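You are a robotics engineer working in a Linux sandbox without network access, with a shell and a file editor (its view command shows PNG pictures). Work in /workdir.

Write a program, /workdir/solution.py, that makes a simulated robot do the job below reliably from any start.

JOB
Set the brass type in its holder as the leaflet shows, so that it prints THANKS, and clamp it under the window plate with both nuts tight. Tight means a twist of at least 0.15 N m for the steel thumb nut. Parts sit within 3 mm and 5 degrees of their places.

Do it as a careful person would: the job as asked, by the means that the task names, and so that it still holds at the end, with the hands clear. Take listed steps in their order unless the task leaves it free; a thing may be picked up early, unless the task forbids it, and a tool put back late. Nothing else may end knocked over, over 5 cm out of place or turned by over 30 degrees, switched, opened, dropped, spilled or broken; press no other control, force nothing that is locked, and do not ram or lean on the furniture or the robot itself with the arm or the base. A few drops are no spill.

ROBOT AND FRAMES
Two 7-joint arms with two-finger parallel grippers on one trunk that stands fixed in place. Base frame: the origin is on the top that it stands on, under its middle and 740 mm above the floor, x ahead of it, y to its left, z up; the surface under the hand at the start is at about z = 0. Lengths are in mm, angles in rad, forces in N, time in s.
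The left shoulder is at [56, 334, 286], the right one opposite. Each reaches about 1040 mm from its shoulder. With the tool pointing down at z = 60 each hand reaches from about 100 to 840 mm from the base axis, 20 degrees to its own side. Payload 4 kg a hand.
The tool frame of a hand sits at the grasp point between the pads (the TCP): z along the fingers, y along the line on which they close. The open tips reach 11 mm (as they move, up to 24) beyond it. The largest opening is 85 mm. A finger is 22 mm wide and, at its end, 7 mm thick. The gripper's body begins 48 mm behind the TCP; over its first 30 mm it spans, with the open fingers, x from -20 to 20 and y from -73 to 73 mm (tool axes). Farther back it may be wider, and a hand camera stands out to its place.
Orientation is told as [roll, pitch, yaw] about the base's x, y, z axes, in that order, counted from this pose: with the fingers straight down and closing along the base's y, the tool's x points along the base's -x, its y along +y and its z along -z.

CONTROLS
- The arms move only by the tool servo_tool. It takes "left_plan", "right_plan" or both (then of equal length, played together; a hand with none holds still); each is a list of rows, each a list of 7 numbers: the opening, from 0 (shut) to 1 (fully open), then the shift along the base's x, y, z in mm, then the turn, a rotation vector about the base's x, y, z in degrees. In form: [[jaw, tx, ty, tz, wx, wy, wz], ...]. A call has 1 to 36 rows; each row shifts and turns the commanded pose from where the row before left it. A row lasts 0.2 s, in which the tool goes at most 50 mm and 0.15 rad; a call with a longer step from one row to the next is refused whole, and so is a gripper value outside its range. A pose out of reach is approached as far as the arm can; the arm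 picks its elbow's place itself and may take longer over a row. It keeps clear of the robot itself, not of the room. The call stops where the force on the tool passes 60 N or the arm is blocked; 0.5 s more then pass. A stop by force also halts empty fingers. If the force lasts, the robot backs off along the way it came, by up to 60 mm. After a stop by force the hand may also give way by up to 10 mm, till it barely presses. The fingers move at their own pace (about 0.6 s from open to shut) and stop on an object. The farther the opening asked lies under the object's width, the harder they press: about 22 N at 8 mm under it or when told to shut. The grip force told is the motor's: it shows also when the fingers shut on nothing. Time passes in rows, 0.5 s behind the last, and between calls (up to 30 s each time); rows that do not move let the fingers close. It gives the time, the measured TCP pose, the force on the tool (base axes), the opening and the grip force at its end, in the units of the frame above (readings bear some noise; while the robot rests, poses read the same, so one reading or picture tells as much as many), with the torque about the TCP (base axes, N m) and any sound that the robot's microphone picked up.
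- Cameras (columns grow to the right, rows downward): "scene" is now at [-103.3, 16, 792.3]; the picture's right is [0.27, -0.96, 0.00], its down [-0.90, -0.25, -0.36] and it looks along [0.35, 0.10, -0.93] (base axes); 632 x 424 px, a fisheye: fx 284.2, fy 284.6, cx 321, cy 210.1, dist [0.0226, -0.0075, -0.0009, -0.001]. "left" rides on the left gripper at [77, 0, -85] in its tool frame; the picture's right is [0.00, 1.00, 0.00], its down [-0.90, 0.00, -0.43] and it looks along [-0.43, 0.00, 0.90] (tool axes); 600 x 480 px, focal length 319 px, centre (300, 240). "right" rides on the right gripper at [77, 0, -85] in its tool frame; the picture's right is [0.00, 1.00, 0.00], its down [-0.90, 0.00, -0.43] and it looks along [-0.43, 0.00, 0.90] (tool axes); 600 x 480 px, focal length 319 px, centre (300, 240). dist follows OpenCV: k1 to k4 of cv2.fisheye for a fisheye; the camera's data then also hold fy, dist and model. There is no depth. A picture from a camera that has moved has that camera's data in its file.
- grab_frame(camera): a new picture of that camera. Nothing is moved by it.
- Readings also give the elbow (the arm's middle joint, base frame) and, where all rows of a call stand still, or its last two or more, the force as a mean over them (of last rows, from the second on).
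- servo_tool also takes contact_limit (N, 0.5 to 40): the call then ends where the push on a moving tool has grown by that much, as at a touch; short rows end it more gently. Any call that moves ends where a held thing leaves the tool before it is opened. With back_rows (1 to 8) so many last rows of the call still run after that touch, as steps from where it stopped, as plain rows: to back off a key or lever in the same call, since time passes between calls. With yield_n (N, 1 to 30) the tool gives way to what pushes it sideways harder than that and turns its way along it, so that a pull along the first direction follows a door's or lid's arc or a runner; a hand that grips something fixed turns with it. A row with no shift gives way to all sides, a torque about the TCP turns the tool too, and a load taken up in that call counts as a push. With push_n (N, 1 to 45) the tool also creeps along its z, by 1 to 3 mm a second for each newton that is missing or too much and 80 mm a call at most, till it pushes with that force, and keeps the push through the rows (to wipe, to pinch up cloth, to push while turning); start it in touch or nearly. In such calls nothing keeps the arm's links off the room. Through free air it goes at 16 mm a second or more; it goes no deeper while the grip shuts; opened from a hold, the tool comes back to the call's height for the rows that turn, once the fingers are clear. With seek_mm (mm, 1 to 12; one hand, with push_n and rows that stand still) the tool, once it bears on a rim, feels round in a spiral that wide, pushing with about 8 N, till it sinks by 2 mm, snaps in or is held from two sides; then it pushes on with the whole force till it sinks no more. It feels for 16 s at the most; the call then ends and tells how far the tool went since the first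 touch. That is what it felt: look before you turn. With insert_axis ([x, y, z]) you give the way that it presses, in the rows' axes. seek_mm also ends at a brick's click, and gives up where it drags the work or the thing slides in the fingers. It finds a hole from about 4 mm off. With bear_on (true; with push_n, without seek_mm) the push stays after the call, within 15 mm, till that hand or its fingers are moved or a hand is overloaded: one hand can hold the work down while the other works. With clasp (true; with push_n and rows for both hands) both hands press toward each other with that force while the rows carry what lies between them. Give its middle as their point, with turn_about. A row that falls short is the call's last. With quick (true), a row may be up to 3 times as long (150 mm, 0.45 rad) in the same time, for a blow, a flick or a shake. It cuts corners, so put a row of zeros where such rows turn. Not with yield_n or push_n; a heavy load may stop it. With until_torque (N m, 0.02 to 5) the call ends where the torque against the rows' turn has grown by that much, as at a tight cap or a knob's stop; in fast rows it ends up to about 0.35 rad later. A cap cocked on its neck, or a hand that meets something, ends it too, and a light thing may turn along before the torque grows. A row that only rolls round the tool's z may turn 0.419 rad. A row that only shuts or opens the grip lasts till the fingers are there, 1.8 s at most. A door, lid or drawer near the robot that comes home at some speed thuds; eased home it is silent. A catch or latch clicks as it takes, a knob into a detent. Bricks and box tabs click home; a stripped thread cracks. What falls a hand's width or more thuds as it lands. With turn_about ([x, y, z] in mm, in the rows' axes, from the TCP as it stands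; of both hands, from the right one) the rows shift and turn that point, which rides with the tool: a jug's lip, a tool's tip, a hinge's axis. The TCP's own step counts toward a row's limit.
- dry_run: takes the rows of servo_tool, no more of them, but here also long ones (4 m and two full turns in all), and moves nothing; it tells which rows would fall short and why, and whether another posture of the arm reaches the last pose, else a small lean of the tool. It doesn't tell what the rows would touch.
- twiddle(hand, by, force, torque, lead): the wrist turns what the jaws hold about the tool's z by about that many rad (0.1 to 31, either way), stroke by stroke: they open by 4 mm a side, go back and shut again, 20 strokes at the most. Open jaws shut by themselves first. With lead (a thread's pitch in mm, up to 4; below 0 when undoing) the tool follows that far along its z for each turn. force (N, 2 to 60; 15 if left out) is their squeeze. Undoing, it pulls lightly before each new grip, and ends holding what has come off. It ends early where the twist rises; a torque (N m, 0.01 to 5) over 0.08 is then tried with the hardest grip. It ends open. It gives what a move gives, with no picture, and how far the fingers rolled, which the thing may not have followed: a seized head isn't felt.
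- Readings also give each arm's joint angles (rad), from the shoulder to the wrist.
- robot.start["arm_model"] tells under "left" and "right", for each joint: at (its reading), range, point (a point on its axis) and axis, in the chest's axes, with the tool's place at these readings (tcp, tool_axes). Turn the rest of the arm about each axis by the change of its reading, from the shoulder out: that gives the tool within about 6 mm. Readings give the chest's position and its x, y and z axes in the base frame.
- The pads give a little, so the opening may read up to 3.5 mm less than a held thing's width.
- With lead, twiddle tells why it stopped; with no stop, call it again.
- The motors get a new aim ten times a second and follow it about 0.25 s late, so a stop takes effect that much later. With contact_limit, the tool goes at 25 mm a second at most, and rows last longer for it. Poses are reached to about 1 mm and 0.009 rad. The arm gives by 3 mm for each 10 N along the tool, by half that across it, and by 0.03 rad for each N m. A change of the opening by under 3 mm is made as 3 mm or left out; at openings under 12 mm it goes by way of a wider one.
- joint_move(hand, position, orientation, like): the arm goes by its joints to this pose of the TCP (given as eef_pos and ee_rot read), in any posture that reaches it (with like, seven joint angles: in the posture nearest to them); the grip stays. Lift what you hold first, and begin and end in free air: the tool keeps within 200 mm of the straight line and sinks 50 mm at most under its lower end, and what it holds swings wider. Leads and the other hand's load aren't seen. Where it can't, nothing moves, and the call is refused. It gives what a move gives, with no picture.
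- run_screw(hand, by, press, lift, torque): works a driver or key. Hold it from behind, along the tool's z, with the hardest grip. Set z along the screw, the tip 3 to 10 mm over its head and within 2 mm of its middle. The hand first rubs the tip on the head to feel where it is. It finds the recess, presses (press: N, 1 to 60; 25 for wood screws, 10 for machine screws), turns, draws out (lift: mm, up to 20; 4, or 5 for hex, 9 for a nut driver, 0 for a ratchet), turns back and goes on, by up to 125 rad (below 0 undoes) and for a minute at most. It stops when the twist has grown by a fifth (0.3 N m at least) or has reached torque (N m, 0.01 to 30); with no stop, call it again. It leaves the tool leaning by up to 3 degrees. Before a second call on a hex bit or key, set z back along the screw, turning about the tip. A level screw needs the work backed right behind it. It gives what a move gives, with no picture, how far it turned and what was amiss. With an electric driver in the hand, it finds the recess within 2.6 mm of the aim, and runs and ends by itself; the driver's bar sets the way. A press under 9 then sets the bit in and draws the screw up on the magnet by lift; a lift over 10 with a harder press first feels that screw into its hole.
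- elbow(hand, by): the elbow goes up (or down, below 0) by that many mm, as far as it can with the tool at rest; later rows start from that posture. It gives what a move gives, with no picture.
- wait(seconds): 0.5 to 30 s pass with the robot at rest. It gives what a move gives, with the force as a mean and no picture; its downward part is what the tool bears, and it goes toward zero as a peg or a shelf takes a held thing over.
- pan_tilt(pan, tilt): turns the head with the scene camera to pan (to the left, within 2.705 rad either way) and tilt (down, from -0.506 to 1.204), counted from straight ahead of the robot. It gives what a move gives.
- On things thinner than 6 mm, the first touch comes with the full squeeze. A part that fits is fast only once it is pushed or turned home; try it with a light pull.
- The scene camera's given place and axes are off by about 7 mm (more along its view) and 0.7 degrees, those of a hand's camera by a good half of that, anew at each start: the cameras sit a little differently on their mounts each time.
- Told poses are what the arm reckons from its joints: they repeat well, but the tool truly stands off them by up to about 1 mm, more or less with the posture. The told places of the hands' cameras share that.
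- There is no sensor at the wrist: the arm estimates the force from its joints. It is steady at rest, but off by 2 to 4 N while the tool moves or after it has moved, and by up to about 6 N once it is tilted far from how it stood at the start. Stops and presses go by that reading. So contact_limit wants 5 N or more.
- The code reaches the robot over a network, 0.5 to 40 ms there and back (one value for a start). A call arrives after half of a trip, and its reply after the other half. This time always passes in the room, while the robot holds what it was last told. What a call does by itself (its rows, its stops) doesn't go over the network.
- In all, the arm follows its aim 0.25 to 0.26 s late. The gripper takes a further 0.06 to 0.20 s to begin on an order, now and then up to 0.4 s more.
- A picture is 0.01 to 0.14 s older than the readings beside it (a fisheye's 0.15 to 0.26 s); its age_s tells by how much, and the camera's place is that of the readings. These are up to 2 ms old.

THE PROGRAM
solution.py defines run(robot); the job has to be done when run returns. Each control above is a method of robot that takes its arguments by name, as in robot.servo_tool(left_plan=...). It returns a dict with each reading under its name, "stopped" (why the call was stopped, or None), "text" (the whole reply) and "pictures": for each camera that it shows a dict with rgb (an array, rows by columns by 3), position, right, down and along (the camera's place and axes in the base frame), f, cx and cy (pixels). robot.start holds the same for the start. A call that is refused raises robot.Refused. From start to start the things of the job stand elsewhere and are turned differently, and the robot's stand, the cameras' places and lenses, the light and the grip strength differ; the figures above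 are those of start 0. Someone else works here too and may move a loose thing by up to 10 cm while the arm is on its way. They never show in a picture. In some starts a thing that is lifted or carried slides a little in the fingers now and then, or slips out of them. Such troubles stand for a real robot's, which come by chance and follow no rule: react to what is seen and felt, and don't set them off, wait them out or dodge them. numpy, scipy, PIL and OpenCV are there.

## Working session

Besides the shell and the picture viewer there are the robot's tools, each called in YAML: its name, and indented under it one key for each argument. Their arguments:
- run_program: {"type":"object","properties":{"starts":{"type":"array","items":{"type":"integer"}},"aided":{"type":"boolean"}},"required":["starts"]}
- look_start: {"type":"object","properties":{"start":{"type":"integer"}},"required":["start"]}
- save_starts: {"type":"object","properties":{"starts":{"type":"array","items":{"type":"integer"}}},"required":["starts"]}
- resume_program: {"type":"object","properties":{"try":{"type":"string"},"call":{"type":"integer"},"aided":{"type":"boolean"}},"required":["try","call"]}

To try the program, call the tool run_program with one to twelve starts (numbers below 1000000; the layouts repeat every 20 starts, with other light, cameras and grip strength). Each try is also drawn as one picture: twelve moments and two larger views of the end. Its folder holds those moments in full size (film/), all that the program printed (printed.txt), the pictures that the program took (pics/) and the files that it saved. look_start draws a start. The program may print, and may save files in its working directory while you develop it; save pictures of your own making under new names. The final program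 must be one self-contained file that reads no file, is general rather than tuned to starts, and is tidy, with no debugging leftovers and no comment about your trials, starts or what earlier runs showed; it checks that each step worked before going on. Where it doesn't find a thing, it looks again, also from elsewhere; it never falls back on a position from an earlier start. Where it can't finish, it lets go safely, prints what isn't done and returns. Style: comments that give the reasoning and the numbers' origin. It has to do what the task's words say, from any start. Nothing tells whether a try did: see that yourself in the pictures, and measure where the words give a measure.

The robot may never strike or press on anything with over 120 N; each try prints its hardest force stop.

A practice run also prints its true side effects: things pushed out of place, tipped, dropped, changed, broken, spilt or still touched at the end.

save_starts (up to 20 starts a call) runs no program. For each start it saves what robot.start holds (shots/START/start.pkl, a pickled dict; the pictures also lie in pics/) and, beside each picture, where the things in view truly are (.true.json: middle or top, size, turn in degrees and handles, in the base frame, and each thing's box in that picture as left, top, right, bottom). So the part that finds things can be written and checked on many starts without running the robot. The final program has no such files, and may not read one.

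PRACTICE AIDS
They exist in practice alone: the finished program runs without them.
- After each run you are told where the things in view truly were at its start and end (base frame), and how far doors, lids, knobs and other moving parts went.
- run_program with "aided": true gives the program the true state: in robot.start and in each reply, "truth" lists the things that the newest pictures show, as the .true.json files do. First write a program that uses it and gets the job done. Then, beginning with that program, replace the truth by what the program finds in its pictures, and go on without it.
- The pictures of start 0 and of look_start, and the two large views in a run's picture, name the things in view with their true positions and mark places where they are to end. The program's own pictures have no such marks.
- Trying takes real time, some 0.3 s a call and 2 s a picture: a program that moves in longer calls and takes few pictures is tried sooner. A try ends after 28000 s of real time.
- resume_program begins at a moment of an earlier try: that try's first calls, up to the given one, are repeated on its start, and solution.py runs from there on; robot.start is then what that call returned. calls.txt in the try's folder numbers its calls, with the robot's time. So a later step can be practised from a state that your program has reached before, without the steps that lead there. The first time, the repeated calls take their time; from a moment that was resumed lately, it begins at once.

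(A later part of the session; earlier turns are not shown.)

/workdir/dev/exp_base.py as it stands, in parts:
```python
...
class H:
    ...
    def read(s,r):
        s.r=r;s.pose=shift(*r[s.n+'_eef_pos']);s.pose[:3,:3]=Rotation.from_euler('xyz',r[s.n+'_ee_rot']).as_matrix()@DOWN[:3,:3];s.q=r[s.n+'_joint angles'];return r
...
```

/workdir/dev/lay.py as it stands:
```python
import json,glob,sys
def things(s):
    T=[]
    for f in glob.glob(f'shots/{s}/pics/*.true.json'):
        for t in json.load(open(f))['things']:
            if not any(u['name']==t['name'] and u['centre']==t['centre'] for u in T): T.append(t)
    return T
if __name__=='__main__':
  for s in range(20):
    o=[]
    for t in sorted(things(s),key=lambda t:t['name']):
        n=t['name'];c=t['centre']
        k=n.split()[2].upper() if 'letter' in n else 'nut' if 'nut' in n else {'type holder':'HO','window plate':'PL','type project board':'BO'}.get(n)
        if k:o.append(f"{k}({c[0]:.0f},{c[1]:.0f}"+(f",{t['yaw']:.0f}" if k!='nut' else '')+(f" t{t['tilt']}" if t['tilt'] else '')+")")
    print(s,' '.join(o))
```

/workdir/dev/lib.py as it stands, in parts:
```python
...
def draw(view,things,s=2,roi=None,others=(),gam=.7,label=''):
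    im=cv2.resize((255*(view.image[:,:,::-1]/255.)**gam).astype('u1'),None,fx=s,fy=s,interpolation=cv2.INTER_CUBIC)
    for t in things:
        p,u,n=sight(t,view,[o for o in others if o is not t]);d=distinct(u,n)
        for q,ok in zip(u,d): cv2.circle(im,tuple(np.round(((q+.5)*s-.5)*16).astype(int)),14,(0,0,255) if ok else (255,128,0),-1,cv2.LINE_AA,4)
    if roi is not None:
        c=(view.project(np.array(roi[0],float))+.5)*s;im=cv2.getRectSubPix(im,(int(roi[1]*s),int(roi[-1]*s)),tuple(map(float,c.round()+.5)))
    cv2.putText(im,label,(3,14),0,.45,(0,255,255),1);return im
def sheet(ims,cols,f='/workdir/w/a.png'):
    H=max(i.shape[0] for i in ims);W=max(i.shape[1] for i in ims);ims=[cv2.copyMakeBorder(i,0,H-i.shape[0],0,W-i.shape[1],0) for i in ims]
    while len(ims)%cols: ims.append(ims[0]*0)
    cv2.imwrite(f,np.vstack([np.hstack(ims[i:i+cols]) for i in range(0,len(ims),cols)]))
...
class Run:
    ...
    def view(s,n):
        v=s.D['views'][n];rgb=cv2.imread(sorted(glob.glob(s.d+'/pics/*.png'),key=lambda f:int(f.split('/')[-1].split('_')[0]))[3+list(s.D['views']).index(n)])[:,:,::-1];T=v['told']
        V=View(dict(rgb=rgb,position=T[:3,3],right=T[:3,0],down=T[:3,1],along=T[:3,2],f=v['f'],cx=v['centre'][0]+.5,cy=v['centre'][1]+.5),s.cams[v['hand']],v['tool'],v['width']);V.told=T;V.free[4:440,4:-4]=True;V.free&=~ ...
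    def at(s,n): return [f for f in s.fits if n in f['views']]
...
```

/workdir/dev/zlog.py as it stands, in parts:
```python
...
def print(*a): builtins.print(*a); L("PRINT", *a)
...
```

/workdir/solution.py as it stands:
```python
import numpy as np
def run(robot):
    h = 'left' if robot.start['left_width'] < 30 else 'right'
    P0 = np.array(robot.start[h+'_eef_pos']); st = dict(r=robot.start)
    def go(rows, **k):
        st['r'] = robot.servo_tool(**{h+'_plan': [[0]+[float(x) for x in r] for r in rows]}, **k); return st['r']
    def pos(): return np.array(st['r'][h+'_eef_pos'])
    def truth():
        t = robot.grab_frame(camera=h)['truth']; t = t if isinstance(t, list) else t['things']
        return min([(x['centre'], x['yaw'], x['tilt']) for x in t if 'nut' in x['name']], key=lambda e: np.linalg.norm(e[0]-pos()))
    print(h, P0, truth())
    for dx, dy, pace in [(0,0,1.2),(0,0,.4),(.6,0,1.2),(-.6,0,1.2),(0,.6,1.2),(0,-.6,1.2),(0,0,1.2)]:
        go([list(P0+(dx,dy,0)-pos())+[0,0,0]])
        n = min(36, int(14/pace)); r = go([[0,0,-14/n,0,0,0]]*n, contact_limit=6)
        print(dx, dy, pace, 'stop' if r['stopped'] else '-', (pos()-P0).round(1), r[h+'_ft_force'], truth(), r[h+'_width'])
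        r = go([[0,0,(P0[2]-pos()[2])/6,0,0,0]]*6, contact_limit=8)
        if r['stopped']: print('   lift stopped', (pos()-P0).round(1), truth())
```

```bash
cd /workdir; sed -n 408,475p runs/011_start2/log.txt | cut -c1-190; ls runs/011_start2 runs/012_start2; for i in 2 3 4 5 6; do echo == $i; head -c 600 runs/01${i}_start2/printed.txt; done
```

```text
[ 470    724   676]   glide [ 280.32 -132.38   60.38   -0.1    -0.06  -90.09] miss [-0.03 -0.22 -2.21  0.29  0.04 -0.19] TOUCH w22.9
[ 470    724   676]  > twirl right nut[ 280.73 -131.75   41.24    0.07    0.12  -90.18]
[ 471    787   771]   twiddle {'stopped': None, 'fingers rolled': 17.453, 'strokes': 6}  [280.4, -132.3, 60.2] 34.3
[ 472    788   773]   glide [ 280.4  -132.3   104.99    0.47    0.32  -10.6 ] miss [ 0.19 -0.04  0.5   0.   -0.11 -0.  ]  w34.3
[ 472    788   773] > start_nut -1
[ 472    788   773]  > choose_grip nut[ 153.68 -167.83    5.      0.      0.      0.  ] <24> .
[ 475    804   784]  < choose_grip (left,grip[  0.     0.    21.37   0.     0.   180.  ]w22.0,34.00,[282.38  70.25  41.66   0.04  -0.17 -90.38])
[ 475    804   784]  > pick_up nut[ 153.68 -167.83    5.      0.      0.      0.  ] left grip[  0.     0.    21.37   0.     0.   180.  ]w22.0 34.00
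[ 478    817   793]   > confirm nut[ 153.68 -167.83    5.      0.      0.      0.  ] <1>
[ 478    817   793]    fit nut[ 153.43 -167.35    4.97    0.     -0.02    0.  ] by [-0.25  0.47 -0.03  0.   -0.02  0.  ] met 0.93 views [478]
[ 478    817   793]   > take nut[ 153.43 -167.35    4.97    0.     -0.02    0.  ] [ 153.42 -167.35   26.34    0.     -0.02 -180.  ] 22.00
[ 479    818   794]    glide [ 153.41 -167.35   51.34    0.     -0.02 -180.  ] miss [-0.17  0.31  0.21  0.17  0.03  0.09]  w33.7
[ 480    820   795]    glide [ 153.42 -167.35   26.34    0.     -0.02 -180.  ] miss [ 0.21  0.01  0.41 -0.23 -0.14  0.09]  w33.7
[ 482    822   798]    glide [ 153.64 -167.36   71.03   -0.23    0.23  179.91] miss [ 0.   -0.5   0.5  -0.    0.11  0.  ]  w22.0
[ 483    824   802]  STOPPED joint_move stopped (left hand): the held thing left the tool; the commanded pose is now the measured one
[ 483    824   802] PRINT While trying to put the second nut on: the nut has slipped out of the fingers.
[ 483    824   802] > get_clear
[ 483    824   802]  > release
[ 485    826   803]   glide [ 177.56 -146.16  118.62   -0.26    0.16  170.68] miss [-0.66 -0.19 -0.3  -0.    0.11  0.  ]  w31.9
[ 485    826   803] > take_stock nut[ 177.61 -146.31   52.67    0.02   -0.26   -9.22]
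[ 485    826   803]  > examine nut [ 177.61 -146.31   16.  ]
[ 494    838   816]   recognise [488, 491, 494] None
[ 503    854   832]   recognise [497, 500, 503] None
[ 503    854   832]  > survey ((260,150,280,0),(260,230,300,90),(260,30,300,90),(270,100,280,180))
[ 522    905   873]  > find_again plate[281.49 -30.56  30.16   0.12  -0.2  -90.38] (-0.62,-0.08) 0.25 (23.00,13,33,45) .
[ 531    914   883]   fit plate[281.26 -30.45  29.77  -0.18  -0.4  -90.49] by [-0.11 -0.23  6.77  0.4  -0.18 -0.1 ] met 0.88 views [525, 528, 531]
[ 531    914   883]   fit plate[281.26 -30.44  29.75  -0.17  -0.41 -90.49] by [-0.12 -0.24 16.75  0.41 -0.17 -0.1 ] met 0.89 views [525, 528, 531]
[ 531    914   883]   fit plate[281.25 -30.46  29.8   -0.18  -0.43 -90.49] by [-0.1  -0.24 -3.2   0.43 -0.18 -0.1 ] met 0.88 views [525, 528, 531]
[ 531    914   883]   fit plate[281.25 -30.47  29.82  -0.18  -0.43 -90.49] by [ -0.09  -0.24 -15.18   0.43  -0.18  -0.1 ] met 0.89 views [525, 528, 531]
[ 531    914   883]  < find_again [281.26 -30.44  29.75  -0.17  -0.41 -90.49]
[ 531    914   883]  > find_parts .
[ 531    914   885]   > examine nut [ 154. -170.   13.]
[ 540    940   906]    recognise [534, 537, 540] nut[ 152.54 -171.46    4.9    -0.02   -0.03    0.  ]
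[ 540    940   906]   < examine nut[ 152.54 -171.46    5.      0.      0.      0.  ]
[ 540    940   906] > start_nut -1
[ 540    940   906]  > choose_grip nut[ 152.54 -171.46    5.      0.      0.      0.  ] <24> .
[ 543    955   917]  < choose_grip (left,grip[  0.     0.    21.37   0.     0.   180.  ]w22.0,34.00,[282.38  70.25  41.66   0.04  -0.17 -90.38])
[ 543    955   917]  > pick_up nut[ 152.54 -171.46    5.      0.      0.      0.  ] left grip[  0.     0.    21.37   0.     0.   180.  ]w22.0 34.00
[ 546    967   926]   > confirm nut[ 152.54 -171.46    5.      0.      0.      0.  ] <1>
[ 546    967   926]    fit nut[ 152.38 -171.18    4.97   -0.01   -0.03   -0.  ] by [-0.16  0.27 -0.03 -0.01 -0.03 -0.  ] met 0.98 views [546]
[ 546    967   926]   > take nut[ 152.38 -171.18    4.97   -0.01   -0.03   -0.  ] [ 152.36 -171.18   26.34   -0.01   -0.03  180.  ] 22.00
[ 547    968   926]    glide [ 152.35 -171.18   51.34   -0.01   -0.03  180.  ] miss [ 0.29 -0.41  0.32  0.01  0.08  0.09]  w33.7
[ 548    970   928]    glide [ 152.36 -171.18   26.34   -0.01   -0.03  180.  ] miss [-0.43 -0.71 -0.28  0.01  0.08  0.09]  w33.7
[ 550    972   930]    glide [ 151.84 -170.36   71.93    0.     -0.11 -179.62] miss [ 0.2  0.3 -0.1  0.   0.  -0. ]  w22.9
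[ 551    979   939]  > sight_load left
[ 552    979   940]   fit nut[282.21  68.42  64.38  -1.09  -0.26 -90.2 ] by [ 1.63 -0.32  1.11 -0.01 -1.17 -0.  ] met 1.00 views [552]
[ 552    979   940]   fit nut[282.21  69.32  63.27   0.08  -0.28 -90.19] by [ 0.73 -0.34  0.   -0.   -0.   -0.  ] met 0.93 views [552]
[ 552    979   940]   fit holder[281.5  -31.35  25.15   0.09  -0.31 -90.33] by [ 0.62 -0.26  0.15  0.31  0.09  0.05] met 0.74 views [552]
[ 552    979   940]  > lower_into left [-101.     0.    16.5    0.     0.     0. ] 3.50 1.50
[ 553    980   941]   glide [282.18  70.82  70.27   0.01  -0.32  90.05] miss [-0.91  0.24 -0.36 -0.04  0.01 -0.14]  w22.9
[ 553    980   941]   > sight_load left
[ 554    980   942]    fit nut[281.97  69.43  50.32  -1.47  -0.25 -90.2 ] by [ 1.08  0.27  1.65 -0.02 -1.55 -0.  ] met 1.00 views [554]
[ 554    980   942]    fit nut[281.97  70.78  48.67   0.08  -0.28 -90.19] by [-0.26  0.26  0.   -0.   -0.    0.  ] met 0.93 views [554]
[ 554    980   942]    fit holder[281.63 -31.05  25.35   0.02  -0.31 -90.36] by [-0.3   0.12  0.35  0.31  0.03 -0.03] met 0.80 views [554]
[ 555    981   943]   glide [282.11  70.91  69.35  -0.05  -0.32  90.01] miss [ 0.28  0.37  0.02 -0.03 -0.05  0.29]  w22.9
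[ 556    983   945]   glide [282.15  70.92  61.35  -0.05  -0.32  90.01] miss [-0.02  0.51 -0.28 -0.03 -0.05  0.29]  w22.9
[ 556    983   945]  > twirl left nut[281.66  69.98  39.67   0.07  -0.28 -90.65]
[ 557   1044  1034]   twiddle {'stopped': None, 'fingers rolled': 15.708, 'strokes': 6}  [280.7, 71.1, 60.6] 34.3
[ 558   1045  1035]   glide [281.74  71.44 105.63  -0.17  -0.17 -90.18] miss [ 0.9 -0.3 -0.1  0.  -0.   0. ]  w34.3
[ 558   1045  1035] > tighten 1
[ 558   1045  1035]  > choose_grip nut[ 280.58 -132.07   38.91   -0.01   -0.14  -90.17] <24> .
[ 560   1045  1035]  < choose_grip (left,grip[ 0.    0.   21.37  0.    0.    0.  ]w22.0,34.00,[ 280.58 -132.07   38.91   -0.01   -0.14  -90.17])
[ 565   1065  1050]  fit holder[281.29 -31.03  24.74   0.01  -0.21 -90.13] by [-0.03 -0.34 -0.26  0.21  0.01  0.24] met 0.76 views [565]
[ 565   1065  1050]  fit nut[ 280.68 -132.05   38.84   -0.04   -0.04  -89.93] by [ 0.01 -0.    0.49 -0.   -0.   -0.  ] met 0.78 views [565]
[ 566   1066  1050]  glide [ 280.65 -132.02   75.21   -0.04   -0.04  -89.93] miss [-0.34 -0.21 -0.22 -0.19 -0.08  0.25]  w34.3
[ 567   1068  1052]  glide [ 280.66 -132.03   60.21   -0.04   -0.04  -89.93] miss [ 0.17 -0.23 -0.22  0.16  0.04 -0.15]  w34.3
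[ 567   1068  1052]  > twirl left nut[ 280.68 -132.05   38.84   -0.04   -0.04  -89.93]
[ 568   1131  1181]   twiddle {'stopped': None, 'fingers rolled': 17.977, 'strokes': 6}  [280.2, -132.1, 57.9] 34.3
runs/011_start2:
calls.txt
dbg.pkl
film
film.png
log.txt
pics
printed.txt
solution.py

runs/012_start2:
calls.txt
film
film.png
pics
printed.txt
solution.py
== 2
start {'left_eef_pos': [280.8, 69.5, 57.3], 'left_ee_rot': [0.001, 0.002, 1.566], 'left_ft_force': [1.2, 1.2, 1.1], 'left_ft_torque': [-0.13, 0.29, -0.17], 'left_width': 34.3, 'left_grip_force': 0.1}
[{'name': 'steel thumb nut', 'centre': [281.0, 70.0, 36.0], 'yaw': -19.0, 'tilt': 0, 'foot_top_z': [31.0, 41.0]}, {'name': 'steel thumb nut', 'centre': [280.0, -132.0, 35.0], 'yaw': -134.0, 'tilt': 0, 'foot_top_z': [30.0, 40.0]}]
shut {'left_eef_pos': [281.3, 69.5, 57.3], 'left_ee_rot': [0.001, 0.002, 1.567], 'left_ft_force': [3.2, 1.4, 1.1], 'left_ft_torque': [-0.05, 0.19, -0.05], 'left_width': 2== 3
    [([280.0, -30.0, 28.0], -91.0), ([281.0, 70.0, 36.0], -19.0), ([280.0, -132.0, 35.0], -134.0)]
tw 1366.2 None [280.4, 70.4, 57.2] [0.0, 0.005, -0.438] [0.9, 0.7, 1.6] [0.0, 0.07, -0.05] 34.3 2.007 2
    [([280.0, -30.0, 28.0], -91.0), ([281.0, 70.0, 36.0], -134.0), ([280.0, -132.0, 35.0], -133.0)]
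tw 1380.2 None [280.9, 70.5, 57.3] [-0.005, 0.002, -1.375] [0.0, 0.6, 1.4] [0.02, -0.06, 0.07] 34.1 2.007 2
    [([280.0, -30.0, 28.0], -91.0), ([281.0, 70.0, 36.0], 112.0), ([280.0, -132.0, 35.0], -133.0)]
tw 1400.8 None [281.1, 70.0, 56.8] [-0.005, -0.002, -1.276] [-0.5, 0.8, 0.7] [-0.11, -0.09== 4
    [([281.0, 70.0, 36.0], -19.0)]
   torque 0.4 [-0.17, -0.18, -0.17, -0.16, -0.17, -0.15, -0.15, -0.17] -0.165
turn 1366.0 stopped in row 3 (left hand): the torque grew by the amount asked; the commanded pose is now the measured one [0.002, -0.002, 1.485] [-0.05, -0.02, -0.07] 22.0 19.7 None None
   torque 0 [-0.06, -0.07, -0.06, -0.09, -0.06, -0.06, -0.07, -0.07] -0.068
    [([281.0, 70.0, 36.0], -23.0)]
turn 1382.7 None [0.003, 0.003, -0.187] [-0.31, 0.21, -0.28] 22.0 20.1 None None
   torque 0 [-0.31, -0.29, -0.31, -0.33, -0.31, -0.32, -0.32, -0.32] -0.314
    [([281.0, 70.0, 36.0], -120.== 5
[([281.0, 70.0, 36.0], -19.0)] [-90.0]
tw 1391.8 None [280.4, 70.1, 57.0] 7.994 4 [([281.0, 70.0, 35.0], -24.0)] [-90.0]
tw 1408.1 None [280.7, 70.3, 57.5] 2.007 3 [([281.0, 70.0, 35.0], -24.0)] [-90.0]
tw 1431.3 None [281.0, 69.7, 59.1] 2.007 3 [([281.0, 70.0, 35.0], -24.0)] [-90.0]
tw 1454.7 None [281.0, 70.0, 60.2] 2.007 3 [([281.0, 70.0, 35.0], -24.0)] [-90.0]
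0.2 stopped in row 3 ( [-0.21, 0.15, -0.09] 0.0 [([281.0, 70.0, 35.0], -24.0)] [-90.0]
0.3 stopped in row 6 ( [0.0, 0.17, -0.16] -0.18 [([281.0, 70.0, 35.0], -24.0)] [-90.0]
0.4 stopped in row 5 ( [0.04, 0.15, -0.17] -0.07 [([281.0, == 6
start 1172.9 None [281.0, 69.9, 58.2] None None [([281.0, -30.0, 28.0], -91.0, 0, [25.0, 30.0]), ([281.0, 70.0, 41.0], -17.0, 0, [36.0, 46.0]), ([280.0, -132.0, 35.0], -134.0, 0, [30.0, 40.0])] [-90.0]
tw 1234.3 None [281.2, 69.5, 56.3] 15.708 6 [([280.0, -30.0, 28.0], -91.0, 0, [25.0, 30.0]), ([281.0, 70.0, 39.0], 161.0, 0, [34.0, 44.0]), ([280.0, -132.0, 35.0], -134.0, 0, [30.0, 40.0])] [-90.0]
tw 1304.1 None [280.7, 69.9, 54.4] 15.708 6 [([280.0, -30.0, 28.0], -90.0, 0, [25.0, 30.0]), ([281.0, 70.0, 36.0], -19.0, 0, [31.0, 41.0]), ([280.0, -132.0, 35.0], -133.0, 0, [30.0, 40.0])] [-90.0]
tw
```

```bash
cd /workdir; sed -n 476,560p runs/011_start2/log.txt | cut -c1-190; cat runs/016_start2/printed.txt | cut -c1-300; cat runs/016_start2/solution.py | head -40
```

```text
[ 569   1132  1183]   glide [ 281.24 -131.76  102.93    0.03   -0.32  -40.28] miss [-0.48 -0.25 -0.9  -0.   -0.06 -0.06]  w34.3
[ 569   1132  1183]  > choose_grip nut[ 280.68 -132.05   36.34    0.      0.    -89.93] <24> .
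[ 571   1132  1183]  < choose_grip (left,grip[ 0.    0.   21.37  0.    0.    0.  ]w22.0,34.00,[ 280.68 -132.05   36.34    0.      0.    -89.93])
[ 576   1154  1196]  fit holder[281.38 -30.76  24.82   0.03  -0.22 -90.15] by [-0.27  0.09 -0.18  0.22  0.03 -0.02] met 0.73 views [576]
[ 576   1154  1196]  fit nut[ 280.73 -131.77   36.      0.02   -0.01  -89.96] by [-0.01 -0.01 -0.38  0.   -0.   -0.  ] met 0.85 views [576]
[ 577   1155  1197]  glide [ 280.72 -131.78   72.37    0.02   -0.01  -89.96] miss [-0.38  0.12  0.24  0.3  -0.13  0.06]  w34.3
[ 578   1156  1198]  glide [ 280.72 -131.78   57.37    0.02   -0.01  -89.96] miss [-0.29 -0.29 -0.86  0.3  -0.13  0.06]  w34.3
[ 578   1156  1198]  > twirl left nut[ 280.73 -131.77   36.      0.02   -0.01  -89.96]
[ 579   1176  1240]   twiddle {'stopped': 'it turns too hard, or the strokes slip, at about 0.27 N m', 'fingers rolled': 2.88, 'strokes': 3}  [279.8, -131.7, 57.7] 34.8
[ 580   1177  1241]   glide [ 280.84 -131.36  102.73   -0.15   -0.05   62.11] miss [ 0.7  -0.6  -0.7   0.   -0.06 -0.06]  w34.8
[ 580   1177  1241]  < twirl it turns too hard, or the strokes slip, at about 0.27 N m
[ 580   1177  1241] > tighten -1
[ 580   1177  1241]  > choose_grip nut[281.05  70.27  38.14   0.     0.09 -90.44] <24> .
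[ 582   1177  1241]  < choose_grip (left,grip[  0.     0.    21.37   0.     0.   180.  ]w22.0,34.00,[281.05  70.27  38.14   0.     0.09 -90.44])
[ 587   1184  1246]  fit holder[281.62 -31.03  25.18   0.13  -0.38 -90.3 ] by [ 0.27  0.24  0.18  0.38  0.14 -0.16] met 0.74 views [587]
[ 587   1184  1246]  fit nut[281.58  69.96  36.66   0.09  -0.06 -90.59] by [ 0.01  0.05 -2.03 -0.01 -0.02  0.  ] met 1.00 views [587]
[ 588   1185  1247]  glide [281.54  69.91  73.03   0.09  -0.06  89.41] miss [ 0.07  0.11 -0.19 -0.18 -0.08 -0.09]  w34.8
[ 589   1186  1248]  glide [281.56  69.93  58.03   0.09  -0.06  89.41] miss [ 0.29 -0.28 -0.79 -0.18 -0.02 -0.09]  w34.8
[ 589   1186  1248]  > twirl left nut[281.58  69.96  36.66   0.09  -0.06 -90.59]
[ 590   1248  1334]   twiddle {'stopped': None, 'fingers rolled': 15.708, 'strokes': 6}  [280.9, 70.0, 57.9] 34.3
[ 591   1249  1336]   glide [281.94  70.34 102.93  -0.17   0.4  -90.81] miss [ 0.7  -0.01 -0.2  -0.   -0.   -0.11]  w34.3
[ 591   1249  1336]  > choose_grip nut[281.58  69.96  35.76   0.     0.   -90.59] <24> .
[ 593   1249  1336]  < choose_grip (left,grip[  0.     0.    21.37   0.     0.   180.  ]w22.0,34.00,[281.58  69.96  35.76   0.     0.   -90.59])
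[ 598   1277  1354]  fit holder[281.58 -31.11  25.02   0.17  -0.45 -90.29] by [ 0.08 -0.04  0.02  0.44  0.18  0.02] met 0.73 views [598]
[ 598   1277  1354]  fit nut[281.54  69.91  36.27   0.02  -0.06 -90.58] by [-0.04  0.04  0.6  -0.01 -0.02 -0.  ] met 1.00 views [598]
[ 599   1278  1355]  glide [281.5   69.9   72.64   0.02  -0.06  89.42] miss [ 0.07  0.36 -0.59 -0.17  0.02  0.33]  w34.3
[ 600   1280  1356]  glide [281.52  69.9   57.64   0.02  -0.06  89.42] miss [-0.04 -0.32 -1.19 -0.17  0.02  0.33]  w34.3
[ 600   1280  1356]  > twirl left nut[281.54  69.91  36.27   0.02  -0.06 -90.58]
[ 601   1341  1435]   twiddle {'stopped': None, 'fingers rolled': 15.708, 'strokes': 6}  [280.6, 70.4, 58.9] 34.3
[ 602   1342  1436]   glide [281.64  70.74 103.93  -0.28   0.23 -90.81] miss [ 0.1   0.1  -0.8  -0.11 -0.11  0.  ]  w34.3
[ 602   1342  1436]  > choose_grip nut[281.54  69.91  36.37   0.     0.   -90.58] <24> .
[ 604   1342  1436]  < choose_grip (left,grip[  0.     0.    21.37   0.     0.   180.  ]w22.0,34.00,[281.54  69.91  36.37   0.     0.   -90.58])
[ 609   1370  1453]  fit holder[281.29 -31.11  25.14   0.19  -0.22 -90.2 ] by [ 0.   -0.29  0.14  0.22  0.19  0.09] met 0.73 views [609]
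[ 609   1370  1453]  fit nut[281.05  69.91  36.45  -0.     0.22 -90.49] by [ 0.   -0.09 -0.06  0.01 -0.02  0.  ] met 1.00 views [609]
[ 610   1371  1453]  glide [281.19  69.91  72.82  -0.     0.22  89.51] miss [-0.13 -0.15  0.5   0.22 -0.12  0.19]  w34.3
[ 611   1372  1455]  glide [281.13  69.91  57.82  -0.     0.22  89.51] miss [ 0.37 -0.31 -0.3  -0.3  -0.23 -0.27]  w34.3
[ 611   1372  1455]  > twirl left nut[281.05  69.91  36.45  -0.     0.22 -90.49]
[ 612   1433  1548]   twiddle {'stopped': None, 'fingers rolled': 15.708, 'strokes': 6}  [280.3, 70.7, 58.2] 34.3
[ 613   1434  1549]   glide [281.34  71.04 103.23   0.64   0.39 -90.81] miss [ 0.09 -0.8   0.11 -0.   -0.11  0.  ]  w34.3
[ 613   1434  1549]  > choose_grip nut[281.05  69.91  36.55   0.     0.   -90.49] <24> .
[ 615   1434  1549]  < choose_grip (left,grip[  0.     0.    21.37   0.     0.   180.  ]w22.0,34.00,[281.05  69.91  36.55   0.     0.   -90.49])
[ 620   1462  1568]  fit holder[281.39 -31.23  25.16   0.14  -0.18 -90.2 ] by [0.11 0.1  0.16 0.18 0.14 0.  ] met 0.73 views [620]
[ 620   1462  1568]  fit nut[281.    69.78  35.55  -0.05   0.03 -90.49] by [ 0.02 -0.15 -0.95  0.01 -0.   -0.  ] met 1.00 views [620]
[ 621   1463  1569]  glide [281.02  69.81  71.92  -0.05   0.03  89.51] miss [-0.12  0.39 -0.71  0.03 -0.11  0.3 ]  w34.3
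[ 622   1465  1570]  glide [281.02  69.8   56.92  -0.05   0.03  89.51] miss [-0.13  0.28 -0.01  0.03 -0.05  0.3 ]  w34.3
[ 622   1465  1570]  > twirl left nut[281.    69.78  35.55  -0.05   0.03 -90.49]
[ 623   1526  1662]   twiddle {'stopped': None, 'fingers rolled': 15.708, 'strokes': 6}  [279.6, 70.2, 56.5] 34.3
[ 624   1527  1663]   glide [280.64  70.54 101.53   0.12   0.23 -91.21] miss [ 0.89 -0.32 -0.6  -0.   -0.11  0.  ]  w34.3
[ 624   1527  1663]  > choose_grip nut[281.    69.78  35.15   0.     0.   -90.49] <24> .
[ 626   1527  1663]  < choose_grip (left,grip[  0.     0.    21.37   0.     0.   180.  ]w22.0,34.00,[281.    69.78  35.15   0.     0.   -90.49])
[ 631   1555  1681]  fit holder[281.14 -31.25  25.21   0.1   -0.02 -89.97] by [ 0.03 -0.26  0.21  0.02  0.1   0.23] met 0.75 views [631]
[ 631   1555  1681]  fit nut[280.34  69.78  36.32  -0.06   0.16 -90.26] by [-0.02 -0.04  1.21  0.   -0.02  0.  ] met 1.00 views [631]
[ 632   1556  1682]  glide [280.44  69.82  72.7   -0.06   0.16  89.74] miss [-0.41  0.21  0.17  0.05 -0.06  0.24]  w34.3
[ 633   1558  1683]  glide [280.4   69.81  57.7   -0.06   0.16  89.74] miss [-0.03  0.16  0.17  0.16  0.05 -0.27]  w34.3
[ 633   1558  1683]  > twirl left nut[280.34  69.78  36.32  -0.06   0.16 -90.26]
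[ 634   1619  1770]   twiddle {'stopped': None, 'fingers rolled': 15.708, 'strokes': 6}  [279.7, 70.6, 56.6] 34.3
[ 635   1620  1772]   glide [280.74  70.94 101.63   0.12   0.69 -90.7 ] miss [-0.19  0.4  -0.51 -0.11 -0.11  0.  ]  w34.3
[ 635   1620  1772]  > choose_grip nut[280.34  69.78  35.42   0.     0.   -90.26] <24> .
[ 637   1620  1772]  < choose_grip (left,grip[  0.     0.    21.37   0.     0.   180.  ]w22.0,34.00,[280.34  69.78  35.42   0.     0.   -90.26])
[ 642   1648  1789]  fit holder[280.96 -31.43  25.24   0.08   0.21 -89.82] by [ 0.18 -0.17  0.24 -0.21  0.08  0.15] met 0.73 views [642]
[ 642   1648  1789]  fit nut[280.12  69.63  35.97  -0.02   0.24 -90.11] by [-0.03  0.18  0.54 -0.01 -0.01  0.  ] met 1.00 views [642]
[ 643   1649  1790]  glide [280.27  69.64  72.34  -0.02   0.24  89.89] miss [ 0.01 -0.07  0.52 -0.16  0.15 -0.01]  w34.3
[ 644   1651  1791]  glide [280.21  69.64  57.34  -0.02   0.24  89.89] miss [ 0.3  -0.52 -0.79 -0.05  0.26 -0.01]  w34.3
[ 644   1651  1791]  > twirl left nut[280.12  69.63  35.97  -0.02   0.24 -90.11]
[ 645   1712  1876]   twiddle {'stopped': None, 'fingers rolled': 15.708, 'strokes': 6}  [280.0, 70.5, 57.7] 34.3
[ 646   1713  1877]   glide [281.04  70.84 102.73   0.12   0.29 -90.58] miss [-0.3  -0.1  -0.2  -0.11 -0.   -0.06]  w34.3
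[ 646   1713  1877] > tighten -1
[ 646   1713  1877]  > choose_grip nut[280.12  69.63  35.57   0.     0.   -90.11] <24> .
[ 648   1713  1877]  < choose_grip (left,grip[  0.     0.    21.37   0.     0.   180.  ]w22.0,34.00,[280.12  69.63  35.57   0.     0.   -90.11])
[ 653   1741  1895]  fit holder[280.97 -31.39  25.12   0.14   0.21 -89.87] by [-0.05  0.01  0.12 -0.21  0.14 -0.05] met 0.75 views [653]
[ 653   1741  1895]  fit nut[280.41  69.62  34.64   0.06   0.02 -90.16] by [ 0.04  0.19 -0.91 -0.02  0.   -0.  ] met 1.00 views [653]
[ 654   1742  1896]  glide [280.42  69.59  71.01   0.06   0.02  89.84] miss [ 0.35 -0.62 -0.11 -0.21 -0.17 -0.06]  w34.3
[ 655   1744  1897]  glide [280.42  69.6   56.01   0.06   0.02  89.84] miss [ 0.07 -0.22 -0.61 -0.21 -0.17 -0.06]  w34.3
[ 655   1744  1897]  > twirl left nut[280.41  69.62  34.64   0.06   0.02 -90.16]
[ 656   1805  1982]   twiddle {'stopped': None, 'fingers rolled': 15.708, 'strokes': 6}  [279.9, 69.7, 56.1] 34.3
[ 657   1806  1984]   glide [280.94  70.04 101.13   0.     0.29 -90.7 ] miss [ 0.9  -0.21  0.3  -0.   -0.   -0.11]  w34.3
[ 657   1806  1984]  > choose_grip nut[280.41  69.62  34.14   0.     0.   -90.16] <24> .
[ 659   1806  1984]  < choose_grip (left,grip[  0.     0.    21.37   0.     0.   180.  ]w22.0,34.00,[280.41  69.62  34.14   0.     0.   -90.16])
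[ 664   1834  2001]  fit holder[280.84 -31.31  25.26   0.09   0.3  -89.77] by [-0.08 -0.13  0.26 -0.29  0.09  0.1 ] met 0.75 views [664]
[ 664   1834  2001]  fit nut[280.29  69.69  34.87  -0.04   0.09 -90.06] by [ 0.02  0.17  0.67 -0.01  0.   -0.  ] met 0.97 views [664]
[ 665   1835  2002]  glide [280.35  69.71  71.24  -0.04   0.09  89.94] miss [-0.52  0.31  0.32 -0.08  0.19  0.33]  w34.3
[ 666   1837  2003]  glide [280.32  69.7   56.24  -0.04   0.09  89.94] miss [-0.53  0.08 -0.18 -0.08  0.19  0.33]  w34.3
[ 666   1837  2003]  > twirl left nut[280.29  69.69  34.87  -0.04   0.09 -90.06]
[ 667   1898  2092]   twiddle {'stopped': None, 'fingers rolled': 15.708, 'strokes': 6}  [279.6, 71.2, 56.3] 34.3
[ 668   1899  2093]   glide [280.64  71.54 101.33  -0.11   0.8  -90.53] miss [-0.09  0.7  -0.01 -0.    0.   -0.  ]  w34.3
start 1172.9 None [281.0, 69.9, 58.2] None None [([281.0, -30.0, 28.0], -91.0, 0, [25.0, 30.0]), ([281.0, 70.0, 41.0], -17.0, 0, [36.0, 46.0]), ([280.0, -132.0, 35.0], -134.0, 0, [30.0, 40.0])] [-90.0]
tw 1234.3 None [281.2, 69.5, 56.3] 15.708 6 [([280.0, -30.0, 28.0], -91.0, 0, [25.0, 30.0]), ([281.0, 70.0, 39.0], 161.0, 0, [34.0, 44.0]), ([280.0, -132.0, 35.0], -134.0, 0, [30.0, 40.0])] [-90.0]
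tw 1304.1 None [280.7, 69.9, 54.4] 15.708 6 [([280.0, -30.0, 28.0], -90.0, 0, [25.0, 30.0]), ([281.0, 70.0, 36.0], -19.0, 0, [31.0, 41.0]), ([280.0, -132.0, 35.0], -133.0, 0, [30.0, 40.0])] [-90.0]
tw 1366.0 None [279.5, 71.3, 55.1] 9.442 7 [([280.0, -30.0, 28.0], -90.0, 0, [25.0, 30.0]), ([280.0, 70.0, 35.0], -26.0, 0, [30.0, 40.0]), ([280.0, -132.0, 35.0], -133.0, 0, [30.0, 40.0])] [-90.0]
import numpy as np, json
def run(robot):
    def show(tag, r):
        print(tag, *[r.get(k) for k in ('clock','stopped','left_eef_pos','fingers rolled','strokes')], end=' ')
    def truth():
        r = robot.grab_frame(camera='left')
        t = r['truth']; t = t if isinstance(t, list) else t['things']
        print([(x['centre'],x['yaw'],x['tilt'],x['foot_top_z']) for x in t if 'nut' in x['name'] or 'plate' in x['name']],[x['yaw'] for x in t if 'holder' in x['name']])
    show('start',robot.start);truth()
    for i in range(3):
        r = robot.twiddle(hand='left', by=31, lead=1.0, torque=0.3); show('tw', r); truth()
```

```bash
cd /workdir; sed -n 655,790p runs/017_start8/log.txt | grep -v "fit \(plate\|holder\)" | cut -c1-170 | head -120
```

```text
[ 743   1383  1478]   > confirm nut[ 219.49 -200.54   13.      0.      0.      0.  ] <1>
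[ 743   1383  1478]    fit nut[ 219.51 -200.48   13.02   -0.01    0.02    0.  ] by [ 0.02  0.06  0.02 -0.01  0.02 -0.  ] met 0.91 views [743]
[ 743   1383  1478]   > take nut[ 219.51 -200.48   13.02   -0.01    0.02    0.  ] [ 219.52 -200.48   34.4    -0.01    0.02 -180.  ] 22.00
[ 744   1384  1479]    glide [ 219.53 -200.47   59.4    -0.01    0.02 -180.  ] miss [ 0.35  0.34 -0.86  0.01  0.14 -0.32]  w32.8
[ 745   1386  1480]    glide [ 219.52 -200.48   34.4    -0.01    0.02 -180.  ] miss [ 0.46 -0.17  0.24  0.01  0.14 -0.32]  w32.8
[ 747   1387  1482]  TRUTH steel thumb nut [219.0, -201.0, 13.0] 19.0 180 vs nut[ 219.51 -200.48   13.02   -0.01    0.02    0.  ]
[ 747   1387  1482]  fit nut[ 219.17 -201.29   13.02   -0.01    0.02    0.  ] by [-0.34 -0.81  0.   -0.    0.    0.  ] met 0.95 views [747]
[ 748   1388  1484]  glide [ 219.98 -200.31   79.06   -0.     -0.11  179.79] miss [-0.2  0.1 -0.9  0.   0.   0. ]  w22.7
[ 749   1391  1488]  > sight_load left
[ 750   1391  1489]   TRUTH steel thumb nut [191.0, 71.0, 64.0] 17.0 180 vs nut[191.18  70.39  63.62  -0.13  -0.09  -2.01]
[ 750   1391  1489]   fit nut[191.87  70.5   63.62  -0.13  -0.09  -2.01] by [ 0.69  0.13 -0.    0.   -0.01 -0.  ] met 0.98 views [750]
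[ 750   1391  1489]  > lower_into left [-101.     0.    16.5    0.     0.     0. ] 3.50 1.50
[ 751   1393  1491]   glide [191.74  71.29  69.19  -0.18   0.08 177.89] miss [-0.46  0.01  0.33  0.29 -0.21  0.1 ]  w22.7
[ 751   1393  1491]   > sight_load left
[ 752   1393  1491]    TRUTH steel thumb nut [190.0, 70.0, 48.0] 17.0 179 vs nut[190.98  70.49  47.82   0.12   0.41  -2.01]
[ 752   1393  1491]    fit nut[190.66  70.48  47.83   0.12   0.41  -2.01] by [-0.33 -0.03  0.    0.   -0.01 -0.  ] met 0.93 views [752]
[ 753   1394  1493]   glide [192.07  71.59  68.25  -0.21  -0.01 177.9 ] miss [ 0.6  -0.32  0.29  0.21 -0.3   0.11]  w22.7
[ 754   1396  1494]   glide [192.06  71.56  60.25  -0.21  -0.01 177.9 ] miss [ 0.03  0.17 -0.11 -0.08 -0.02  0.11]  w22.7
[ 754   1396  1494]  > screw 2
[ 755   1443  1550]   twiddle {'stopped': None, 'fingers rolled': 12.566, 'strokes': 5}  [191.7, 70.9, 60.2] 34.7
[ 755   1443  1550]  > release
[ 757   1445  1551]   glide [191.5   72.31 105.05  -0.8    0.15  -2.41] miss [ 0.22 -0.04 -0.4   0.11 -0.    0.  ]  w44.8
[ 757   1445  1552] > tighten 1
[ 757   1445  1552]  > slack nut[393.49  64.03  40.56  -0.14   0.08  -1.98]
[ 770   1484  1579]   fit nut[393.34  63.32  38.83  -0.15   0.03  -1.95] by [ 0.15 -0.53 -1.29  0.01 -0.05  0.  ] met 0.94 views [760, 765, 770]
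[ 770   1484  1579]  < slack 4.14
[ 770   1484  1580]  > choose_grip nut[393.34  63.32  38.83  -0.15   0.03  -1.95] <24> .
[ 772   1484  1580]  < choose_grip (left,grip[ 0.    0.   21.37  0.    0.   75.  ]w22.0,34.00,[393.34  63.32  38.83  -0.15   0.03 -51.95])
[ 775   1489  1583]  glide [393.36  63.44  85.21  -0.15   0.03  73.05] miss [-0.51  0.87 -0.05 -0.13 -0.04  0.17]  w33.6
[ 776   1491  1584]  glide [393.35  63.38  60.21  -0.15   0.03  73.05] miss [ 0.34  0.49  0.55 -0.13 -0.04 -0.34]  w33.6
[ 776   1491  1584]  > screw 5.14
[ 777   1552  1680]   twiddle {'stopped': None, 'fingers rolled': 15.184, 'strokes': 6}  [393.6, 64.0, 58.5] 34.4
[ 778   1613  1784]   twiddle {'stopped': 'the twist at the wrist rose to the torque asked for', 'fingers rolled': 10.088, 'strokes': 6}  [393.5, 63.8, 57.7] 34.7
[ 778   1613  1784]  > release
[ 780   1615  1786]   glide [393.76  65.45 102.54  -1.1    0.73 111.89] miss [-0.32 -0.37 -0.32 -0.    0.   -0.  ]  w44.8
[ 780   1615  1786] > tighten 1
[ 780   1615  1786]  > slack nut[393.34  63.32  34.7   -0.15   0.03  -1.95]
[ 795   1653  1812]   fit nut[393.22  63.31  35.18  -0.24   0.    -1.93] by [-0.12 -0.12  0.22  0.03 -0.02 -0.  ] met 0.96 views [785, 790, 795]
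[ 795   1653  1812]  < slack 0.27
[ 795   1653  1812]  > choose_grip nut[393.22  63.31  35.18  -0.24   0.    -1.93] <24> .
[ 797   1653  1813]  < choose_grip (left,grip[ 0.    0.   21.37  0.    0.   75.  ]w22.0,34.00,[393.22  63.31  35.18  -0.24   0.   -51.93])
[ 800   1659  1816]  glide [393.22  63.51  81.56  -0.24   0.    73.07] miss [ 0.72  0.24  0.4  -0.18  0.06 -0.1 ]  w33.6
[ 801   1660  1817]  glide [393.22  63.4   56.56  -0.24   0.    73.07] miss [ 0.01  0.67 -0.5   0.33 -0.23  0.19]  w33.6
[ 801   1660  1817]  > wrench
[ 803   1662  1822]   STOPPED servo_tool stopped in row 2 (left hand): the torque grew by the amount asked; the commanded pose is now the measured one
[ 806   1666  1828]   glide [392.58  63.59  57.06  -0.12  -0.38  72.88] miss [-0.25 -0.13  0.    0.11  0.    0.11]  w33.6
[ 808   1670  1839]   STOPPED servo_tool stopped in row 13 (left hand): the torque grew by the amount asked; the commanded pose is now the measured one
[ 811   1675  1847]   glide [392.58  63.59  57.06  -0.12  -0.38  72.88] miss [ 0.15  0.16  0.2  -0.17  0.11  0.06]  w34.4
[ 813   1676  1851]   STOPPED servo_tool stopped in row 2 (left hand): the torque grew by the amount asked; the commanded pose is now the measured one
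[ 815   1679  1856]  < wrench True
[ 815   1679  1856]  > release
[ 817   1681  1858]   glide [392.09  63.7  101.76  -0.27  -0.24  60.39] miss [-0.39 -0.11 -0.8   0.06  0.    0.  ]  w44.0
[ 817   1681  1858] > tighten -1
[ 817   1681  1858]  > slack nut[191.27  70.22  38.8   -0.13  -0.01  -1.96]
[ 830   1696  1870]   fit nut[191.37  70.46  35.11   0.12  -0.03  -2.15] by [ 0.01 -0.02 -3.56 -0.08 -0.    0.  ] met 0.88 views [822, 827, 830]
[ 830   1696  1870]  < slack 0.21
[ 830   1696  1870]  > choose_grip nut[191.37  70.46  35.11   0.12  -0.03  -2.15] <24> .
[ 832   1696  1870]  < choose_grip (left,grip[ 0.    0.   21.37  0.    0.   30.  ]w22.0,34.00,[191.37  70.46  35.11   0.12  -0.03 -52.15])
[ 835   1702  1874]  glide [191.34  70.37  81.48   0.12  -0.03  27.85] miss [-0.32  0.31  0.63  0.03  0.08  0.06]  w33.9
[ 836   1704  1876]  glide [191.36  70.42  56.48   0.12  -0.03  27.85] miss [ 0.71 -0.11  0.12  0.03  0.08  0.06]  w33.9
[ 836   1704  1876]  > wrench
[ 840   1711  1887]   glide [190.78  69.99  56.36   0.05   0.03  27.79] miss [-0.52 -0.95  0.4  -0.23 -0.29 -0.  ]  w33.6
[ 844   1718  1901]   glide [190.78  69.99  56.36   0.05   0.03  27.79] miss [-0.09  0.18 -0.7   0.06  0.11  0.  ]  w33.9
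[ 848   1727  1915]   glide [190.78  69.99  56.36   0.05   0.03  27.79] miss [ 0.14 -0.49 -0.1   0.17  0.11 -0.29]  w33.9
[ 850   1732  1925]   STOPPED servo_tool stopped in row 15 (left hand): the torque grew by the amount asked; the commanded pose is now the measured one
[ 853   1736  1931]   glide [190.78  69.99  56.36   0.05   0.03  27.79] miss [ 0.15 -0.71  0.1  -0.17  0.   -0.  ]  w34.4
[ 857   1744  1943]   glide [190.78  69.99  56.36   0.05   0.03  27.79] miss [ 0.25 -1.11 -0.2   0.06 -0.11  0.17]  w33.9
[ 861   1751  1952]   glide [190.78  69.99  56.36   0.05   0.03  27.79] miss [ 0.5  -0.3  -0.1   0.17  0.4   0.11]  w34.4
[ 865   1758  1962]   glide [190.78  69.99  56.36   0.05   0.03  27.79] miss [-0.14  0.27 -0.1  -0.06 -0.11  0.11]  w33.9
[ 867   1761  1966]   STOPPED servo_tool stopped in row 4 (left hand): the torque grew by the amount asked; the commanded pose is now the measured one
[ 870   1765  1971]   glide [190.78  69.99  56.36   0.05   0.03  27.79] miss [ 0.13  0.18  0.2  -0.11 -0.    0.17]  w33.9
[ 874   1772  1982]   glide [190.78  69.99  56.36   0.05   0.03  27.79] miss [-0.26 -0.59 -0.4  -0.11  0.11  0.06]  w33.9
[ 878   1779  1992]   glide [190.78  69.99  56.36   0.05   0.03  27.79] miss [-0.45  0.21 -0.2   0.17 -0.23  0.17]  w34.4
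[ 882   1786  2002]   glide [190.78  69.99  56.36   0.05   0.03  27.79] miss [-0.32  0.17  0.2   0.06 -0.06  0.29]  w33.6
[ 886   1793  2011]   glide [190.78  69.99  56.36   0.05   0.03  27.79] miss [ 0.1  -0.4   0.5  -0.23 -0.    0.11]  w33.9
[ 890   1801  2020]   glide [190.78  69.99  56.36   0.05   0.03  27.79] miss [ 0.7   0.6   0.3  -0.17  0.23 -0.23]  w34.4
[ 894   1808  2029]   glide [190.78  69.99  56.36   0.05   0.03  27.79] miss [-0.3  -0.5  -0.8  -0.23  0.11  0.11]  w33.6
[ 896   1813  2036]   STOPPED servo_tool stopped in row 10 (left hand): the torque grew by the amount asked; the commanded pose is now the measured one
[ 899   1817  2040]   glide [190.78  69.99  56.36   0.05   0.03  27.79] miss [ 0.23 -0.22  0.1   0.06  0.29 -0.11]  w33.9
[ 899   1817  2040]  < wrench False
[ 899   1817  2040]  > release
[ 901   1819  2041]   glide [190.98  69.79 101.36  -0.13   0.25  27.9 ] miss [-0.1   0.62 -0.    0.11 -0.   -0.  ]  w44.0
[ 901   1819  2041] > tighten -1
[ 901   1819  2041]  > slack nut[191.37  70.46  35.11   0.12  -0.03  -2.15]
[ 914   1834  2055]   fit nut[191.16  69.09  35.14   0.06  -0.03  -1.87] by [-0.3  -0.22 -0.12 -0.05 -0.02  0.  ] met 0.90 views [906, 911, 914]
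[ 914   1834  2055]  < slack 0.18
[ 914   1834  2055]  > choose_grip nut[191.16  69.09  35.14   0.06  -0.03  -1.87] <24> .
[ 916   1834  2055]  < choose_grip (left,grip[ 0.    0.   21.37  0.    0.   30.  ]w22.0,34.00,[191.16  69.09  35.14   0.06  -0.03 -51.87])
[ 919   1840  2058]  glide [191.14  69.05  81.51   0.06  -0.03  28.13] miss [ 0.16  0.25  0.76 -0.08  0.05  0.11]  w33.9
[ 920   1842  2060]  glide [191.15  69.07  56.51   0.06  -0.03  28.13] miss [-0.48 -0.01  0.06 -0.08  0.05 -0.29]  w33.9
[ 920   1842  2060]  > wrench
[ 924   1850  2069]   glide [191.58  69.29  56.46   0.1    0.05  28.42] miss [ 0.28 -0.3  -0.1   0.23 -0.11 -0.06]  w33.6
[ 928   1857  2080]   glide [191.58  69.29  56.46   0.1    0.05  28.42] miss [ 0.01 -0.45 -0.4   0.06  0.11 -0.06]  w33.9
[ 932   1864  2090]   glide [191.58  69.29  56.46   0.1    0.05  28.42] miss [-0.34  0.84  0.   -0.   -0.11 -0.  ]  w33.9
[ 936   1872  2102]   glide [191.58  69.29  56.46   0.1    0.05  28.42] miss [-0.09 -0.05  0.3  -0.06 -0.06  0.23]  w34.4
[ 938   1874  2106]   STOPPED servo_tool stopped in row 6 (left hand): the torque grew by the amount asked; the commanded pose is now the measured one
[ 941   1878  2111]   glide [191.58  69.29  56.46   0.1    0.05  28.42] miss [ 0.1  -0.4  -0.6  -0.   -0.11 -0.11]  w33.6
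[ 943   1884  2122]   STOPPED servo_tool stopped in row 15 (left hand): the torque grew by the amount asked; the commanded pose is now the measured one
[ 946   1888  2127]   glide [191.58  69.29  56.46   0.1    0.05  28.42] miss [-0.12 -0.41 -0.2  -0.11  0.    0.  ]  w33.6
[ 950   1896  2138]   glide [191.58  69.29  56.46   0.1    0.05  28.42] miss [-0.04 -0.13 -0.4   0.23  0.29 -0.06]  w33.9
[ 954   1903  2148]   glide [191.58  69.29  56.46   0.1    0.05  28.42] miss [-0.12 -0.41 -0.   -0.29 -0.11 -0.29]  w34.4
[ 958   1910  2159]   glide [191.58  69.29  56.46   0.1    0.05  28.42] miss [-0.67 -0.02 -0.3   0.23  0.23 -0.06]  w33.9
[ 962   1917  2168]   glide [191.58  69.29  56.46   0.1    0.05  28.42] miss [-0.45 -0.01  0.1  -0.29  0.11  0.06]  w34.4
[ 966   1925  2178]   glide [191.58  69.29  56.46   0.1    0.05  28.42] miss [-0.3  -0.5   0.3  -0.06 -0.    0.11]  w33.6
[ 968   1928  2183]   STOPPED servo_tool stopped in row 8 (left hand): the torque grew by the amount asked; the commanded pose is now the measured one
[ 971   1932  2189]   glide [191.58  69.29  56.46   0.1    0.05  28.42] miss [-0.26 -0.14  0.6   0.11  0.   -0.  ]  w33.9
[ 975   1940  2201]   glide [191.58  69.29  56.46   0.1    0.05  28.42] miss [ 0.45 -0.21 -0.   -0.    0.17  0.11]  w33.9
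[ 979   1948  2211]   glide [191.58  69.29  56.46   0.1    0.05  28.42] miss [ 0.24 -0.44 -0.5  -0.06  0.11  0.4 ]  w33.9
[ 983   1955  2220]   glide [191.58  69.29  56.46   0.1    0.05  28.42] miss [ 0.51  0.73  0.    0.   -0.23  0.11]  w34.4
[ 983   1955  2220]  < wrench False
[ 983   1955  2220]  > release
[ 985   1957  2221]   glide [191.07  69.02 101.56   0.21  -0.15  28.3 ] miss [-0.03  0.86 -0.6   0.11  0.    0.  ]  w44.5
[ 985   1957  2221] > tighten -1
[ 985   1957  2221]  > slack nut[191.16  69.09  35.14   0.06  -0.03  -1.87]
[ 998   1972  2234]   fit nut[191.97  68.17  35.05  -0.05  -0.09  -1.7 ] by [ 0.71 -0.39  0.25 -0.07  0.06 -0.  ] met 0.87 views [990, 995, 998]
[ 998   1972  2234]  < slack 0.21
[ 998   1972  2234]  > choose_grip nut[191.97  68.17  35.05  -0.05  -0.09  -1.7 ] <24> .
[1000   1972  2234]  < choose_grip (left,grip[ 0.    0.   21.37  0.    0.   30.  ]w22.0,34.00,[191.97  68.17  35.05  -0.05  -0.09 -51.7 ])
[1003   1978  2238]  glide [191.9   68.21  81.43  -0.05  -0.09  28.3 ] miss [ 0.29  0.13 -0.73 -0.09  0.17  0.11]  w34.4
[1004   1980  2239]  glide [191.94  68.18  56.43  -0.05  -0.09  28.3 ] miss [ 0.33 -0.27 -0.33 -0.09  0.17  0.11]  w34.4
```

```bash
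cd /workdir; cat > w/n1.py <<'E'
exec(open('/workdir/dev/lib.py').read())
ims=[]
for run in ['017_start8','017_start0','017_start4','017_start6']:
    R=Run(run)
    for f in R.fits:
        if f['things'][0][0]=='nut' and len(f['views'])==1 and f['spread'][0]==3:
            n=f['views'][0];v=R.view(n);P=f['things'][0][2]
            t=min(v.truth,key=lambda t:np.linalg.norm(t['centre']-P[:3,3]))
            ims.append(draw(v,[],3,(P[:3,3],70),label=f"{run[-1]} {n} tilt {t['tilt']}",gam=.8))
R=Run('011_start2')
for n in (478,546):
    P=R.at(n)[0]['things'][0][2];ims.append(draw(R.view(n),[],3,(P[:3,3],70),label=f"2 {n}",gam=.8))
print(len(ims));sheet(ims,6)
E
python3 w/n1.py
```

```text
22
```

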